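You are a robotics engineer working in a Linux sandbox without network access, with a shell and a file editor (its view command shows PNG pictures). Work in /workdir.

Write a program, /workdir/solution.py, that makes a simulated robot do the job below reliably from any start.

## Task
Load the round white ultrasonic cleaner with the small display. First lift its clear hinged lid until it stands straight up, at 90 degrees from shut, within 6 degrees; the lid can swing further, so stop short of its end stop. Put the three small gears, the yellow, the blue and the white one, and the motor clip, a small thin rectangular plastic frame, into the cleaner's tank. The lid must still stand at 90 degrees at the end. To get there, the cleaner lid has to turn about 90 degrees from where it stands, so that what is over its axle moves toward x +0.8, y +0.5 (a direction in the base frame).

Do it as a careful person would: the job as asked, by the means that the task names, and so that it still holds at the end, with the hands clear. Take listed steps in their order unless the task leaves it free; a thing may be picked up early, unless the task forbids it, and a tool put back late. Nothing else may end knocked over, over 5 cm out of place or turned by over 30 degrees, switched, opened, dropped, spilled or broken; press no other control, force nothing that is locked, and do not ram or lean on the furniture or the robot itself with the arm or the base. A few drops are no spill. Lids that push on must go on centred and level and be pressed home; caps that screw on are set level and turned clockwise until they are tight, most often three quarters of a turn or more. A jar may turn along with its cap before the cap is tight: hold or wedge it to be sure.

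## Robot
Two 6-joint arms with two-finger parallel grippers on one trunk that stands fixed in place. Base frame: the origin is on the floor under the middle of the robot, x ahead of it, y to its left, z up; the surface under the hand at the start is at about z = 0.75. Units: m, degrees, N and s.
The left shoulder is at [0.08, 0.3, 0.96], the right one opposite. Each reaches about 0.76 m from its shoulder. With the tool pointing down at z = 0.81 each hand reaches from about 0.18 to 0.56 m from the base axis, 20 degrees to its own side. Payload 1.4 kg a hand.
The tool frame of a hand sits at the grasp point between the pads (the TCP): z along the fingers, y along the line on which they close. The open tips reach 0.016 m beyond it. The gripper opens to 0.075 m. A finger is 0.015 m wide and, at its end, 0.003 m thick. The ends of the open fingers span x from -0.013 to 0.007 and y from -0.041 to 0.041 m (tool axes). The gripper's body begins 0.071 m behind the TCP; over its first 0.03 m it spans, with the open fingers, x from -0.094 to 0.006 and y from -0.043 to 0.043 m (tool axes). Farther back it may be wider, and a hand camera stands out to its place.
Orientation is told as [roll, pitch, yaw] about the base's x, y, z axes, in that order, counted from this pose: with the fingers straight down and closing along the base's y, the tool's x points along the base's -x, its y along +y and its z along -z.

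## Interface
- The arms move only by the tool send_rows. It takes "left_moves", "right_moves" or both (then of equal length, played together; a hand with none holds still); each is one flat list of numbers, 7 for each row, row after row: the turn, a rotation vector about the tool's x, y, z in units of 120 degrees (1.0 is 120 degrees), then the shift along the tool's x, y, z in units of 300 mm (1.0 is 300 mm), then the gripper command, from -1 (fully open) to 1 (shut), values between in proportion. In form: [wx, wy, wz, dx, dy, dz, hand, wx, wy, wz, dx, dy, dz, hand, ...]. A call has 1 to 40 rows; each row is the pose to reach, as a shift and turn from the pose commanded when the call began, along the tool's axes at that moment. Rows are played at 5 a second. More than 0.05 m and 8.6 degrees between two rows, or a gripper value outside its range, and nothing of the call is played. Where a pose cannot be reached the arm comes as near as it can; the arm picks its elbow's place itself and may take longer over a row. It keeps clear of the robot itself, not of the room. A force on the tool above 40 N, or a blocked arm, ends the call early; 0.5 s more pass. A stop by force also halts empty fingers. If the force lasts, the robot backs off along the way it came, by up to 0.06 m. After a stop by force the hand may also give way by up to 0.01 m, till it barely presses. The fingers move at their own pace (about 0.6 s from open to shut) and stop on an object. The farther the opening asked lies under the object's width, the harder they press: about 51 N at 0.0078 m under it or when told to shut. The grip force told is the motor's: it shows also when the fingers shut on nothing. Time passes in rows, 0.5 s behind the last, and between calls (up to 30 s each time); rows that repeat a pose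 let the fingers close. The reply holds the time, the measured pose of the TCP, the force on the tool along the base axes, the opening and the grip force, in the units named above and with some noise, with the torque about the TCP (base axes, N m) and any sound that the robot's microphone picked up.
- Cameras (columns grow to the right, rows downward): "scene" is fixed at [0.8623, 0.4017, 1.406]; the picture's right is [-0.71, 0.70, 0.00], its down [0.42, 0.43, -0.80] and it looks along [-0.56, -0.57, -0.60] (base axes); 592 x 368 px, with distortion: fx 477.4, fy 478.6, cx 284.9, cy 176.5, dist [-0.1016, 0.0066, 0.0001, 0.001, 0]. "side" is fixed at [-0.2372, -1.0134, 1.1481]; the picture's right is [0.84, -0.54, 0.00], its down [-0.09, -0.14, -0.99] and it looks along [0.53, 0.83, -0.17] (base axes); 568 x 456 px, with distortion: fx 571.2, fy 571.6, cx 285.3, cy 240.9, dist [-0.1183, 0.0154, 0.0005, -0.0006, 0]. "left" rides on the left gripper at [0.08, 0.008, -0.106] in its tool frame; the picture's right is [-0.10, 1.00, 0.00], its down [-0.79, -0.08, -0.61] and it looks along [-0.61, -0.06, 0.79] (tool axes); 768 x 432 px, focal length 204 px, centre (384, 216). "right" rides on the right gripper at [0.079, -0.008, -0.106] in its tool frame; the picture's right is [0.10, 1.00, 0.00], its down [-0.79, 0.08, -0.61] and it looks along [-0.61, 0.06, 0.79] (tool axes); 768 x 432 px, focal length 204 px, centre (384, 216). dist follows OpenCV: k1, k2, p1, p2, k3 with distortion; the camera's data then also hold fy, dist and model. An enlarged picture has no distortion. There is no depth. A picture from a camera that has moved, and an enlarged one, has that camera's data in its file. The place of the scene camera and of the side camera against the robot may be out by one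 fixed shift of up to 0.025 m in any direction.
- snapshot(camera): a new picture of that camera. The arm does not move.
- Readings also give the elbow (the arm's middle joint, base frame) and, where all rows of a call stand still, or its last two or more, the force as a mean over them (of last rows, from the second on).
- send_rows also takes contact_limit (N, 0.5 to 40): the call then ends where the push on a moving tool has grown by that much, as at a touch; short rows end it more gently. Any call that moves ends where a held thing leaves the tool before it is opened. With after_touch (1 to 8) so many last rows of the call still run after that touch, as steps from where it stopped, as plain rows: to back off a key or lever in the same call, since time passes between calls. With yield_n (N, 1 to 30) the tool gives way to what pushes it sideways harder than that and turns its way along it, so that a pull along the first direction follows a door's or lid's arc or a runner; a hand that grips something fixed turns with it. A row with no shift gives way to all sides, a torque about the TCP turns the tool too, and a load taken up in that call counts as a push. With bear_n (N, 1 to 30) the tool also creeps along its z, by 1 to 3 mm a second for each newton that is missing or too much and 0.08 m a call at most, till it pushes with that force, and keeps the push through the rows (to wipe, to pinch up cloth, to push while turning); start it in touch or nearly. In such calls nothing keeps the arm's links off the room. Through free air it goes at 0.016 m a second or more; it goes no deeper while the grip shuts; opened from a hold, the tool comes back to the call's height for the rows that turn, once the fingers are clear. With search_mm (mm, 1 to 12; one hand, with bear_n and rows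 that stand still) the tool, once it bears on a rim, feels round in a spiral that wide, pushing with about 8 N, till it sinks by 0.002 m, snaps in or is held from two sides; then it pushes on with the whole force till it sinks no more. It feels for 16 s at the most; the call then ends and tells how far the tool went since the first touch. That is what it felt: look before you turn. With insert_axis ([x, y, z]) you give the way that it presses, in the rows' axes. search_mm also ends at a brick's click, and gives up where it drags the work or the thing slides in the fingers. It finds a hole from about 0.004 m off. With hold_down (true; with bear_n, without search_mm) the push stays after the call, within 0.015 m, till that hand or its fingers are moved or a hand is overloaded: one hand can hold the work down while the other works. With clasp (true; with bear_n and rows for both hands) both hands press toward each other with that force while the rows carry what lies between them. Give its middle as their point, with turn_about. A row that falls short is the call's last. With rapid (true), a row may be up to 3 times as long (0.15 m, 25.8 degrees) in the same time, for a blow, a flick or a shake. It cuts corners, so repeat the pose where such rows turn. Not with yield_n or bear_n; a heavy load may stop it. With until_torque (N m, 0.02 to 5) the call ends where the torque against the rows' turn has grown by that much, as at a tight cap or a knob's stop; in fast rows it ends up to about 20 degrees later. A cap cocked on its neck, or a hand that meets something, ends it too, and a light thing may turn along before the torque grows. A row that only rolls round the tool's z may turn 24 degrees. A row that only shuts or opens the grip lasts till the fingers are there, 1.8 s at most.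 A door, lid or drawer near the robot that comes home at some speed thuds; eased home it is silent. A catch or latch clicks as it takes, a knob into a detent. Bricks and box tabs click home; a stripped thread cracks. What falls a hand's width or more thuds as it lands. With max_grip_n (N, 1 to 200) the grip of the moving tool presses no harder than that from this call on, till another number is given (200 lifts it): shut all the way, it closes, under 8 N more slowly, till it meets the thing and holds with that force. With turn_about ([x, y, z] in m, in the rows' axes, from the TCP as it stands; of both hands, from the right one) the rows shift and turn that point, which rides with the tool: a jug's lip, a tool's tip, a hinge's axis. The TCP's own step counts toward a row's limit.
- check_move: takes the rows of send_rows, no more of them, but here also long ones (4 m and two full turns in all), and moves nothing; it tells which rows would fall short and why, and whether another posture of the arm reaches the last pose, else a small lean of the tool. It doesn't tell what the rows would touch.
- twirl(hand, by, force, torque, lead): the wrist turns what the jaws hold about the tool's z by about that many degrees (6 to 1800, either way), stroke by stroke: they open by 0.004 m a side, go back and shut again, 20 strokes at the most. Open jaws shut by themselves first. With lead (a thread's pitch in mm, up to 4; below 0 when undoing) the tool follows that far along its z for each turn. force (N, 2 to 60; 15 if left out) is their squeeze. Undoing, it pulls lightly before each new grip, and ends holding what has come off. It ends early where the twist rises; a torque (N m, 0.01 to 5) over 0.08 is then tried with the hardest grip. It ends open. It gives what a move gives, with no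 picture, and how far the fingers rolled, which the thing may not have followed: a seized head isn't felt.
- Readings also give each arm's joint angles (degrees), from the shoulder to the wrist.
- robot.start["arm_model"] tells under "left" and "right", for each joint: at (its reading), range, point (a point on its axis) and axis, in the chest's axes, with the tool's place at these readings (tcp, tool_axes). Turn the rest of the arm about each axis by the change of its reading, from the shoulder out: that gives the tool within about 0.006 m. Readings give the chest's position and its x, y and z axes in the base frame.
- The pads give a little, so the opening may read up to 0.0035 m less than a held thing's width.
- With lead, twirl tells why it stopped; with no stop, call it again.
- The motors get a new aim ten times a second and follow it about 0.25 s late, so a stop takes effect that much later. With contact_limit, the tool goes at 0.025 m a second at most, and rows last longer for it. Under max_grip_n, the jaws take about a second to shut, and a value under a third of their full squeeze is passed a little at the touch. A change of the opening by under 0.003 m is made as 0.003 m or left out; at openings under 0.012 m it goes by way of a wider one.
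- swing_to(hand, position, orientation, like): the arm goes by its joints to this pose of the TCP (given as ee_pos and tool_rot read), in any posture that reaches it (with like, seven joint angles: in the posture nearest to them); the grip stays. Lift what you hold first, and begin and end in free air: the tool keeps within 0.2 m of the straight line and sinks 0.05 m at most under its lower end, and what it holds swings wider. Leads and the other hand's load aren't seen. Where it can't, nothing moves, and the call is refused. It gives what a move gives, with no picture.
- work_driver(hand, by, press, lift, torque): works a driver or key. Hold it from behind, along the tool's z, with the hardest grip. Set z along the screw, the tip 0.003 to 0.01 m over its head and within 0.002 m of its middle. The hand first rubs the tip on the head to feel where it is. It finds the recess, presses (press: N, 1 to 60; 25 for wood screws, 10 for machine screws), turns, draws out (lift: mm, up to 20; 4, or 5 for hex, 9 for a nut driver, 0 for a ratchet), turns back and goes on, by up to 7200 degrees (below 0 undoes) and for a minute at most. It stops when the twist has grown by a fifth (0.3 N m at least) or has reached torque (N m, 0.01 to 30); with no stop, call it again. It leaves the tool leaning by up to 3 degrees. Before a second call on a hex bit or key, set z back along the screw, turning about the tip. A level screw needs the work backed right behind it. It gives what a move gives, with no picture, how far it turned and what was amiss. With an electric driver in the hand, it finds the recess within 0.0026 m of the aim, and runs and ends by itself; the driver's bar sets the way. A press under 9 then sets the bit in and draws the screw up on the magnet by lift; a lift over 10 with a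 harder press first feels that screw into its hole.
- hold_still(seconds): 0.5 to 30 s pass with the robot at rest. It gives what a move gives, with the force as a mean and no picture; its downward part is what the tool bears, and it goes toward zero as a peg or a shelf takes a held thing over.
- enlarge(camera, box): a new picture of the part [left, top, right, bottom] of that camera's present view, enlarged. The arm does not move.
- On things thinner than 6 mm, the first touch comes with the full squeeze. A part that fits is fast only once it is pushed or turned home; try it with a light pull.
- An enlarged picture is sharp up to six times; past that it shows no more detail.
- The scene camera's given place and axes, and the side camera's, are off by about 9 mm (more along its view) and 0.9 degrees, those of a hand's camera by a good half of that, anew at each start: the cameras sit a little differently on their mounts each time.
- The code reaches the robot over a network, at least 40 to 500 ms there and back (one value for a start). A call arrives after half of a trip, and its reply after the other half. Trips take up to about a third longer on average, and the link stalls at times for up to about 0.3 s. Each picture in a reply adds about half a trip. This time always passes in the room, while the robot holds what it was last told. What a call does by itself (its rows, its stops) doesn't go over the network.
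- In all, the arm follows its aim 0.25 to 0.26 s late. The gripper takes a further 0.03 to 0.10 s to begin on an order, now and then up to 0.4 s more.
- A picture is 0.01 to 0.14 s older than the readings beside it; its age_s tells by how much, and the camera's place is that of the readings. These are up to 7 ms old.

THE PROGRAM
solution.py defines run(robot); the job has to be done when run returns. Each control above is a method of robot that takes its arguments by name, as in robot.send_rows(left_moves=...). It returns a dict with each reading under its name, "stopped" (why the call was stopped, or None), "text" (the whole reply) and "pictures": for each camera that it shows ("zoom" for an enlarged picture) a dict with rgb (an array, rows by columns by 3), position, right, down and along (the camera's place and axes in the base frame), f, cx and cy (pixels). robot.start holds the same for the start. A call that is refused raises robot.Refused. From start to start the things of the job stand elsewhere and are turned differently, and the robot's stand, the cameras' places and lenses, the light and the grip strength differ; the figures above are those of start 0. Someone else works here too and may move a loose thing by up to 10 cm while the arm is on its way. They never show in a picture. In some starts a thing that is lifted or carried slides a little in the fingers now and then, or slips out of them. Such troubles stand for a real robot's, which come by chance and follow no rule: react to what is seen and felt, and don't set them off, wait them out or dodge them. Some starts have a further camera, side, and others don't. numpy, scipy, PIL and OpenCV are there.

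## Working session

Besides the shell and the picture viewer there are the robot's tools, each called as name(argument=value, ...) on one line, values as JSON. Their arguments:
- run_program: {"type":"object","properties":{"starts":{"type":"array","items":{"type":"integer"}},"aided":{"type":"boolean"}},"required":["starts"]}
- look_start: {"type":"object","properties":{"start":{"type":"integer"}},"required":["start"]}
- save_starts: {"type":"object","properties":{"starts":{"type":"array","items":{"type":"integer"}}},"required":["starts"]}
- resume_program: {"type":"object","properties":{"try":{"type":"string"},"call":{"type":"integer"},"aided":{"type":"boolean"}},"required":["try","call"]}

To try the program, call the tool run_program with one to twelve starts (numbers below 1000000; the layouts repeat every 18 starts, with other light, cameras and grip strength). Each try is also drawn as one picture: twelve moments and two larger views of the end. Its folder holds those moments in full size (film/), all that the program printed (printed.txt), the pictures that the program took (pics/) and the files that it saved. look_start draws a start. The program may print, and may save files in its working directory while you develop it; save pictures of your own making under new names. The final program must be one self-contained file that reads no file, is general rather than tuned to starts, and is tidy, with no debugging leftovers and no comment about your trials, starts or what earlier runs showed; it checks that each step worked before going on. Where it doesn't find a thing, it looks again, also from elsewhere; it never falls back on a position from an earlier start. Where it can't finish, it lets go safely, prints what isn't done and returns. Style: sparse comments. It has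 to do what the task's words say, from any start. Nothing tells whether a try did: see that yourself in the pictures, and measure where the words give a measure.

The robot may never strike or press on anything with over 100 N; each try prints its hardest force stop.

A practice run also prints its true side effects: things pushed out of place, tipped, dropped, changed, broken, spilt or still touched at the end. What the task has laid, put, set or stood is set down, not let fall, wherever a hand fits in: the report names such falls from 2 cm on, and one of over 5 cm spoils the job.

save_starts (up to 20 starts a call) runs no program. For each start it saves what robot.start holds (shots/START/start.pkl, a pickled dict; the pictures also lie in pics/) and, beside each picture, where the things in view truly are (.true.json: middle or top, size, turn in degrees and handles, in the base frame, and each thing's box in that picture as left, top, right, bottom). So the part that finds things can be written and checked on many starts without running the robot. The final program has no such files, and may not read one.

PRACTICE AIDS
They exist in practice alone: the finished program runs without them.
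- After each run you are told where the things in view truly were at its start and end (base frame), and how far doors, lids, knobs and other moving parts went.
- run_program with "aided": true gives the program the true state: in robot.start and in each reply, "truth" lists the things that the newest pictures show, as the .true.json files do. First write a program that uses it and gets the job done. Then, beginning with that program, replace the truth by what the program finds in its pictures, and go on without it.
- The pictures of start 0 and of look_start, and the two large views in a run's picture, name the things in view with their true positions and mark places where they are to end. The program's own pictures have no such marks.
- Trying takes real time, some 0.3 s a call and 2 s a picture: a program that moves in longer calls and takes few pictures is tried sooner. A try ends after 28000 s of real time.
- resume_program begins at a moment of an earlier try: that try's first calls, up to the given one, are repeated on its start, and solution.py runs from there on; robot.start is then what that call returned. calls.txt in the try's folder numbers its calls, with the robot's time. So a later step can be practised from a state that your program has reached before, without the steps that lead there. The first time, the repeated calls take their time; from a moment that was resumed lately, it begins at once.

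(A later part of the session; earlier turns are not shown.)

```bash
cd /workdir && ./mk.sh && cat mk.sh && wc -l solution.py && cat src/i_job.py
```

```text
#!/bin/bash
cd /workdir; ./build.sh; cat lib.py dev.py tracer.py $1 > solution.py; python3 -m py_compile solution.py
1972 solution.py


UPRIGHT, LID_SLACK, STEP_TIME = 90.0, 3.0, 450
# Poses of the right hand for a first look round: x, y, z, the tilt away from the arm's base, and the roll.
ROUND = [(0.33, -0.30, 0.93, 0, 0), (0.30, -0.17, 0.95, 0, -8), (0.35, -0.03, 0.94, 5, -33), (0.40, -0.08, 0.92, 0, 47),
         (0.48, -0.16, 0.93, 12, -8), (0.58, -0.17, 0.905, 27, 55), (0.61, -0.24, 0.895, 30, 0), (0.40, -0.24, 0.90, 0, -60)]


def steep(toward):
    return 3 * (np.minimum(toward[:, 2], 0.93) - 0.93)


def oblique(toward):
    return -3 * np.abs(toward[:, 2] - 0.82)


def overhead(toward):
    return 6 * (toward[:, 2] - 1)


class Scout:
    """Moves the cameras and keeps what they have seen."""

    def __init__(self, robot):
        self.arms = [Arm(robot, side) for side in ("right", "left")]
        self.room = Room(self.arms)
        self.calibration = Calibration([arm.model for arm in self.arms])
        self.pictures, self.hints, self.doubts, self.last_seen = [], [], [], {}
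        self.cleaner_lost, self.fallen, self.around_load = True, set(), {}

    def travel(self, arm, goal, opening=None):
        for other in self.arms:
            if other is not arm:
                self.park(other)
        arm.follow(self.room.route(arm, goal), 0.03 if len(arm.load) else 0.04, opening)

    def park(self, arm):
        if np.abs(arm.q - arm.chain.home).max() > 0.1:
            arm.follow(self.room.route(arm, arm.chain.home), 0.04)

    def note(self, picture):
        """Use a wide picture to calibrate the arm and to learn where parts may lie."""
        picture.view.update()
        self.calibration.add(picture)
        for hint in glimpses(picture, picture.view.place + 0.2 * picture.view.axes[:, 2], 0.25):
            hint.score += 0.3 * self.has_landed(hint)
            self.hints.append(hint)
        self.pictures.append(picture)
        self.room.map_table(self.pictures)

    def has_landed(self, hint):
        """Whether this may be a part that has fallen, lying where earlier pictures show bare table."""
        spot = plane_grid(hint.place, 0.004, 0.002, TABLE)
        return hint.name in self.fallen and sum(p.sample(p.wood, spot).min() > 0.9 for p in self.pictures) >= 2

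    def look(self, arm):
        picture = arm.look(WIDE)
        self.note(picture)
        arm.view = picture.view
        return picture

    def survey(self, arm):
        """Look round from fixed poses, which also calibrates the arm."""
        if arm.view:
            return
        mirror, pictures = np.sign(-arm.chain.points[0, 1]), [arm.look(WIDE)]
        for x, y, z, tilt, roll in ROUND:
            p = np.array([x, mirror * y, z])
            rot = attitude(heading(p - arm.chain.points[0]), tilt) @ turn(np.radians(-mirror * roll) * UP)
            q, reached = arm.reach(p, rot)
            if reached and self.room.gap(arm, q) > 0.02:
                self.travel(arm, q, OPEN)
                pictures.append(arm.look(WIDE))
        arm.model.wood, arm.model.tips_seen = wood_colour(pictures, self.pictures), find_fingertips(pictures)
        self.calibration.adjust()
        for picture in pictures:
            self.note(picture)
        self.calibration.fix_frame()
        arm.view = pictures[-1].view

    def view(self, target, radius, distance, merit=steep, avoid=()):
        """Bring a camera to where it sees a ball well, and take a wide picture. Gives the arm."""
        offers = [(*self.room.viewpoint(arm, target, radius, distance, merit, avoid), arm) for arm in self.arms[:1]]
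        if offers[0][0] < -2.8:
            score, q = self.room.viewpoint(self.arms[1], target, radius, distance, merit, avoid)
            offers.append((score - 1, q, self.arms[1]))
        score, q, arm = max(offers, key=lambda offer: offer[0])
        if not np.isfinite(score):
            raise Hopeless("no place to look from")
        self.survey(arm)
        self.travel(arm, q)
        self.look(arm)
        return arm

    def find_cleaner(self):
        """Find the cleaner from all pictures so far or, once it has been moved, from new ones."""
        known, first = self.room.cleaner, 0
        if known:
            first = len(self.pictures)
            for _ in range(4):
                self.view(known.middle, 0.15, 0.3, oblique, [picture.view.place for picture in self.pictures[first:]])
        for arm in self.arms:
            self.survey(arm)
            for spot in band_spots(self.pictures[first:]):
                cleaner, close = Cleaner(spot, known.angle if known else 0.0), []
                if cleaner.fit(self.pictures[first:]) < 4:
                    continue
                self.room.cleaner = cleaner
                for _ in range(2):
                    eyes = [picture.view.place for picture in close]
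                    close.append(self.view(spot, 0.1, 0.24, oblique, eyes).look_at(spot, 0.1))
                cleaner.fit(self.pictures[first:] + close)
                if any(cleaner.shift_seen(picture) is not None for picture in close):
                    self.cleaner_lost = False
                    return
        self.room.cleaner = known
        raise Hopeless("the cleaner is not to be seen")

    def cleaner_shift(self, arm):
        """What to add to a place at the cleaner to get the hand there, from a new look if that shows its body."""
        cleaner, picture = self.room.cleaner, self.look(arm)
        shift = cleaner.shift_seen(picture) if cleaner.in_view(picture) else np.zeros(3)
        if shift is None:
            self.cleaner_lost = True
            raise Trouble("the cleaner is not where it was")
        return shift - arm.drift(cleaner.middle)

    def measure_lid(self):
        """Correct the lid's angle by where its tab is seen against the cleaner's body."""
        cleaner, eyes = self.room.cleaner, []
        origin, axes = cleaner.lid_frame(cleaner.angle)
        scores = 0.5 * (np.abs(LID_ANGLES - cleaner.angle) < 10)

        def merit(toward):
            return steep(toward) - 2 * np.abs(np.abs(toward @ cleaner.axes[:, 0]) - 0.45)
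        for _ in range(5):
            eyes.append(self.view(origin + axes @ TAB_GRIP, 0.05, 0.17, merit, eyes).view.place)
            shift = cleaner.shift_seen(self.pictures[-1])
            if shift is not None:
                scores = scores + cleaner.lid_scores(self.pictures[-1], shift)
                best = LID_ANGLES[scores.argmax()]
                if scores.max() > max(1.5, scores[np.abs(LID_ANGLES - best) > 5].max() + 0.4):
                    cleaner.angle = best
                    return
        if scores.max() <= 0.5:
            self.cleaner_lost = True
            raise Trouble("the cleaner is not where it was")

    def likeliest(self, name):
        """The place with the most and best glimpses of a part, and their weight."""
        hints = [hint for hint in self.hints if hint.name == name]
        if not hints:
            return None, 0
        places, weights = np.array([hint.place for hint in hints]), np.array([hint.score for hint in hints]) ** 6
        support = (np.linalg.norm(places[:, None] - places, axis=-1) < 0.008) * weights
        total = support.sum(1) * [0.1 ** len(self.looks_in_vain(name, place)) for place in places]
        return np.average(places, 0, support[total.argmax()]), total.max()

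    def looks_in_vain(self, name, spot):
        return [eye for part, place, eye in self.doubts if part == name and np.linalg.norm(place - spot) < 0.015]

    def expect(self, name, place):
        self.last_seen[name] = place
        self.hints.append(Sighting(name, place * [1, 1, 0] + TABLE * UP, 1))

    def forget(self, spot):
        self.hints = [hint for hint in self.hints if np.linalg.norm(hint.place - spot) > 0.012]

    def unsettle(self, part):
        """Drop what is known of a part that is about to be touched."""
        self.forget(part.place)
        self.doubts = [doubt for doubt in self.doubts if doubt[0] != part.name]

    def confirm(self, arm, name, spot):
        """The part, if an enlarged picture shows it near a spot on the table, and whether the spot is bare."""
        picture = arm.look_at(spot, 0.045 if name == CLIP else 0.04)
        shapes = [shape for shape in glimpses(picture, spot, 0.045) if shape.name == name]
        shapes = sorted((s for s in shapes if np.linalg.norm(s.place - spot) < 0.025), key=lambda s: -s.score)
        for centre, half in [(spot, 0.015)] + [(shape.place, 0.006) for shape in shapes[:1]]:
            part = locate(picture, name, centre, half)
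            shape = max([s.score for s in shapes if np.linalg.norm(s.place - part.place) < 0.005], default=0)
            if part.score + shape > (1.35 if name == CLIP else 1.0):
                break
        else:
            part = next(filter(self.has_landed, shapes), None)
        if part:
            part.picture, self.last_seen[name] = picture, part.place
            part.tumbled = name in self.fallen and (part in shapes or part.score < 0.5)
            return part, False
        bare = picture.sample(picture.wood, plane_grid(spot, 0.014 if name == CLIP else 0.008, 0.001, TABLE)).mean() > 0.93
        if bare:
            self.forget(spot)
        return None, bare

    def find_on_rim(self, name):
        """A gear that has come to lie on the cleaner's rim; its yaw there is its heading from the middle."""
        cleaner = self.room.cleaner
        picture = self.view(cleaner.middle, 0.075, 0.22, overhead).look_at(cleaner.middle, 0.075)
        spots = cleaner.middle + (MOUTH + BODY) / 2 * along(np.arange(0, 360, 20))
        gear = max((toothed(picture, name, spot, 0.012) for spot in spots), key=lambda gear: gear.score)
        gear.picture, gear.yaw = picture, heading(gear.place - cleaner.middle)
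        return gear if gear.score > 0.35 else None

    def find(self, name):
        """Look at likely places, and from new standpoints, till the part is confirmed on the table."""
        centre = self.last_seen.get(name, self.room.cleaner.middle) * [1, 1, 0] + TABLE * UP
        near = name in self.fallen and self.room.cleaner.off_centre(centre) < 0.12
        if gear := near and name in GEARS and self.find_on_rim(name):
            return gear
        places = self.room.grid[10::28, 10::28][ndimage.maximum_filter(self.room.space, 21)[10::28, 10::28] > 0]
        places = [centre] + sorted(places, key=lambda place: np.linalg.norm(place - centre))
        for enough in (0.08, 0.004) * 14:
            spot, weight = self.likeliest(name)
            if weight < enough and places:
                with suppress(Hopeless):
                    self.view(places.pop(0), 0.12, 0.24)
            elif weight > 0.004:
                eye = spot + UP
                with suppress(Hopeless):
                    arm = self.view(spot, 0.04, 0.18, steep, self.looks_in_vain(name, spot))
                    part, eye = self.confirm(arm, name, spot)[0], arm.view.place
                    if part:
                        return part
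                self.doubts.append((name, spot, eye))
        raise Hopeless("the " + name + " is not to be seen")

    def find_in_tank(self, name, let_go):
        """The part, known by its looks, as something new on the tank's floor, or by lying where it was let go."""
        cleaner, eyes = self.room.cleaner, []
        inside = cleaner.off_centre(let_go) < MOUTH and let_go[2] < cleaner.middle[2]
        overhang = 0 if inside else 0.025 if name == CLIP else 0.005
        taken = np.any([mask for other, mask in self.around_load.items() if other != name], 0)
        for _ in range(2):
            picture = self.view(cleaner.floor, 0.05, 0.22, overhead, eyes).look_at(cleaner.floor, 0.055)
            eyes.append(picture.view.place)
            grid, covered = covering(picture, cleaner.floor)
            covered &= cleaner.in_sight(grid, eyes[-1], overhang)
            below = inside & (np.linalg.norm((grid - let_go)[..., :2], axis=-1) < 0.015)
            part = locate(picture, name, cleaner.floor, 0.043)
            clear = cleaner.in_sight(part.place, eyes[-1], overhang)
            found = [part] if clear and part.score > (0.6 if name == CLIP else 0.45) else []
            for new in (patches(covered & ~taken), patches(covered & below)):
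                if new.sum() * TANK_STEP ** 2 > 50e-6:
                    found.append(Sighting(name, grid[new].mean(0) - DISC_TOP * UP, 0, part.yaw))
            if found:
                self.around_load[name] = ndimage.binary_dilation(patches(covered), iterations=4)
                return found[0]
        return None


class Job:
    """The steps of the job, each checked and tried again where it fails."""

    def __init__(self, robot):
        self.robot, self.scout = robot, Scout(robot)
        self.arms, self.room = self.scout.arms, self.scout.room
        self.loader, self.picked, self.missed, self.blocked = self.arms[0], None, [], []
        self.let_go, self.in_tank, self.dropped = {}, {}, set()

    def approach(self, plan, opening=None):
        self.scout.travel(plan.arm, plan.arm.reach(plan.p + plan.way[0], plan.rot)[0], opening)

    def withdraw(self, arm):
        """Go back up the line that the hand came down."""
        plan = arm.way_out
        if not len(arm.load) and arm.asked < plan.opening:
            arm.set_jaws(plan.opening, 4)
        arm.go(plan.p + plan.away, plan.rot, 0.02)
        arm.way_out = None

    def swing_lid(self, arm, steps):
        """Pinch the lid's tab by its sides and take it along its arc."""
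        cleaner = self.room.cleaner
        plan = tab_plan(arm, *lid_poses(cleaner, *steps[0]))
        self.approach(plan, TAB_OPENING)
        shift, arm.way_out = self.scout.cleaner_shift(arm), plan
        arm.close_in(plan.p + shift, plan.rot, 0.5 * plan.away, [0.002, 0.003, 0.002])
        arm.set_jaws(0, 7, max_grip_n=5)
        if abs(arm.opening - 2 * TAB[1, 1]) > 0.005:
            raise Trouble("the fingers missed the lid's tab")

        def pinch_angle():
            p, rot = arm.pose()
            return cleaner.angle_of(p + rot @ PAD - shift)
        offset = pinch_angle() - cleaner.angle
        shares = np.linspace(0, len(steps) - 1, 4 * len(steps))[1:]
        fine = np.stack([np.interp(shares, np.arange(len(steps)), column) for column in steps.T], 1)
        p, rot = map(np.array, zip(*(lid_poses(cleaner, *step) for step in fine + [offset, 0, 0, 0])))
        try:
            arm.follow(arm.reach(p + shift, rot)[0], 0.008)
            short = UPRIGHT - (pinch_angle() - offset)
            if abs(short) > 1:
                arm.go(lid_poses(cleaner, *fine[-1] + [offset + 0.7 * short, 0, 0, 0])[0] + shift, rot[-1], 0.008)
        finally:
            cleaner.angle, arm.way_out = pinch_angle() - offset, tab_plan(arm, *arm.pose())
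        self.withdraw(arm)

    def raise_lid(self):
        """Measure the lid and swing it till it stands upright."""
        cleaner = self.room.cleaner
        for swings_left in (2, 1, 0):
            if cleaner.angle > 0:
                self.scout.measure_lid()
            if abs(cleaner.angle - UPRIGHT) < LID_SLACK or not swings_left:
                break
            cost, steps, arm = *plan_lid(self.room, self.arms[0], UPRIGHT), self.arms[0]
            if cost > 6:
                self.scout.survey(self.arms[1])
                other_cost, other_steps = plan_lid(self.room, self.arms[1], UPRIGHT)
                if other_cost < cost - 5:
                    steps, arm = other_steps, self.arms[1]
            if steps is None:
                raise Trouble("the lid is out of reach")
            self.swing_lid(arm, steps)
        if abs(cleaner.angle - UPRIGHT) >= LID_SLACK:
            raise Trouble(f"the lid stands at {cleaner.angle:.0f} degrees")

    def choose_grasp(self, part):
        """The best grasp, if need be after more looks at what stands round the part."""
        fresh = [self.scout.pictures[-1], part.picture]
        for looks_left in (2, 1, 0):
            clutter = Clutter(part, self.scout.pictures, fresh, self.room.cleaner)
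            plan = plan_grasp(self.room, self.loader, part, clutter, failed=self.missed)
            if plan is None or plan.gap < -0.004 or (plan.gap < 0 and not looks_left):
                other = plan_grasp(self.room, self.other(self.loader), part, clutter, failed=self.missed)
                if other and not other.arm.view and (plan is None or other.gap > plan.gap):
                    self.scout.survey(other.arm)
                    other = plan_grasp(self.room, other.arm, part, clutter, failed=self.missed)
                plan = max(filter(None, [plan, other]), key=lambda plan: plan.gap, default=None)
            if plan is None or plan.gap > 0.004 or not looks_left:
                break

            def telling(toward):
                return 0.5 * steep(toward) + 4 * self.room.against_table(clutter.looming, toward)
            arm = self.scout.view(part.place, 0.04, 0.18, telling, [picture.view.place for picture in fresh[::2]])
            seen = self.scout.confirm(arm, part.name, part.place)[0]
            fresh += [self.scout.pictures[-1], seen.picture] if seen else []
        if plan is None or plan.gap < -0.004:
            raise Trouble("the " + part.name + " is out of reach")
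        return plan

    def other(self, arm):
        return self.arms[arm is self.arms[0]]

    def pick(self, part):
        """Pinch a part and lift it. Gives the plan that was followed."""
        plan = self.choose_grasp(part)
        arm = plan.arm
        self.approach(plan, plan.opening)
        arm.way_out = plan
        if plan.tilt < 40:
            arm.go(plan.p + np.interp(plan.tilt, [15, 45], [0.4, 1]) * plan.away, plan.rot, 0.025)
        self.scout.look(arm)
        seen, bare = self.scout.confirm(arm, part.name, part.place)
        shift = (seen or part).place - part.place
        if bare or np.linalg.norm(shift) > 0.006:
            raise Trouble("the " + part.name + " has been moved")
        plan.p += shift - arm.drift(plan.p)
        self.scout.unsettle(part)
        self.missed.append(plan)
        creep = 0.002 * plan.rot[:, 2] * [1, 1, 0]  # Slanted fingers slide forward as they settle on the table.
        press = np.interp(np.linalg.norm((plan.p - arm.chain.points[0])[:2]), [0.3, 0.5], [0.003, 0.005])
        arm.close_in(plan.p - creep, plan.rot, 0.2 * plan.away, [0.0025, 0.003, 0.0015], press)
        arm.set_jaws(0, 7, max_grip_n=12)
        if not part.fills(arm.opening, plan.rot[:, 1]):
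            self.withdraw(arm)
            self.scout.look(arm)
            raise Trouble("the fingers missed the " + part.name)
        arm.load, self.picked, self.missed = (part.corners() + shift - plan.p) @ plan.rot, (part.name, plan), []
        self.withdraw(arm)
        return plan

    def set_down(self, name, plan):
        """Lower the load along the plan's way and let it go."""
        arm, path = plan.arm, [plan.arm.q]
        for offset in plan.way[1:]:
            path += list(arm.straight(plan.p + offset, plan.rot, path[-1]))
        arm.way_out = plan
        arm.follow(path[1:], 0.015)
        if np.linalg.norm(plan.p + plan.way[-1] - arm.pose()[0]) > 0.012:
            raise Trouble("something is in the hand's way")
        arm.close_in(plan.p, plan.rot, 0.2 * plan.away, [0.005, 0.005, 0.005])
        self.let_go[name], arm.load = plan.p + plan.rot @ arm.load.mean(0), NOTHING
        self.dropped.discard(name)
        self.withdraw(arm)

    def lay_aside(self, name, plan):
        """Set the load down as it was picked up, there or elsewhere."""
        plan.opening, plan.p = plan.arm.opening + RELEASE, plan.p + 0.001 * UP
        self.approach(plan)
        self.set_down(name, plan)
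        self.scout.expect(name, self.let_go.pop(name))

    def load(self, name):
        """Bring a part into the tank, by way of the other hand if the one that reaches it fits in badly."""
        for may_hand_over in (True, False):
            self.scout.survey(self.loader)
            grasp = self.pick(self.scout.find(name))
            arm = grasp.arm
            plan = plan_placing(self.room, arm, grasp.rot, self.beside(name), self.blocked)
            if may_hand_over and (plan is None or plan.gap < 0.003):
                if handover := plan_handover(self.room, arm, name, grasp.tilt, self.scout.pictures):
                    self.loader = self.other(arm)
                    self.lay_aside(name, handover)
                    continue
            if plan is None:
                raise Trouble("the tank is out of reach")
            plan.way = way_over_rim(self.room, plan)
            self.approach(plan)
            plan.p += self.scout.cleaner_shift(arm)
            self.blocked.append(plan)
            return self.set_down(name, plan)

    def beside(self, name):
        return [part for other, part in self.in_tank.items() if other != name]

    def is_in_tank(self, name):
        """Whether a part that has left the fingers near the tank is seen in it."""
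        near = name in self.let_go and self.room.cleaner.off_centre(self.let_go[name]) < 0.12
        if part := near and self.scout.find_in_tank(name, self.let_go[name]):
            self.in_tank[name] = part
        return bool(part)

    def fetch(self, name):
        if self.blocked:
            self.raise_lid()
        if not self.is_in_tank(name):
            self.load(name)
        self.blocked = []
        if not self.is_in_tank(name):
            raise Trouble("the " + name + " is not seen in the tank")

    def recover(self):
        """After a failed step, get the hands back into free air, and empty."""
        for arm in self.arms:
            if len(arm.load):
                load, arm.load = arm.load, NOTHING
                arm.set_jaws(0, 5)
                arm.load = load if arm.opening > EMPTY else NOTHING
                if not len(arm.load):
                    name = self.picked[0]
                    self.let_go[name] = self.scout.last_seen[name] = arm.pose()[0]
                    self.scout.fallen.add(name)
                    if arm.pose()[0][2] > self.room.cleaner.floor[2] + 0.025:
                        self.dropped.add(name)
            if arm.way_out:
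                self.withdraw(arm)
            if not arm.in_step:
                arm.regain_step()
            if len(arm.load):
                self.lay_aside(*self.picked)

    def clock(self):
        return max(arm.reply["clock"] for arm in self.arms)

    def attempt(self, step, *arguments):
        """Do a step, anew if it fails. Gives what kept it from being done, or None."""
        patience, deadline = 8, self.clock() + STEP_TIME
        while patience > 0 and self.clock() < deadline:
            try:
                if self.scout.cleaner_lost:
                    self.scout.find_cleaner()
                return step(*arguments)
            except (Trouble, ValueError, self.robot.Refused) as error:
                trouble, patience = str(error), patience - (4 if isinstance(error, Hopeless) else 1)
            for _ in range(3):
                with suppress(Trouble, self.robot.Refused):
                    self.recover()
                    break
        return trouble

    def run(self):
        """Gives what is not done."""
        undone = {"opening the lid": self.attempt(self.raise_lid)}
        if undone["opening the lid"]:
            undone["loading the tank"] = "the lid is not open"
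        else:
            for name in 2 * PARTS:
                if undone.get("loading the " + name, True):
                    undone["loading the " + name] = self.attempt(self.fetch, name)
            for name in self.dropped & set(self.in_tank):
                undone["setting the " + name + " down"] = "it slipped from the fingers into the tank"
            undone["keeping the lid upright"] = self.attempt(self.raise_lid)
        for arm in self.arms:
            with suppress(Trouble, self.robot.Refused):
                self.scout.park(arm)
        return {step: trouble for step, trouble in undone.items() if trouble}


def run(robot):
    for step, trouble in Job(robot).run().items():
        print(f"Not done: {step} ({trouble})")
```

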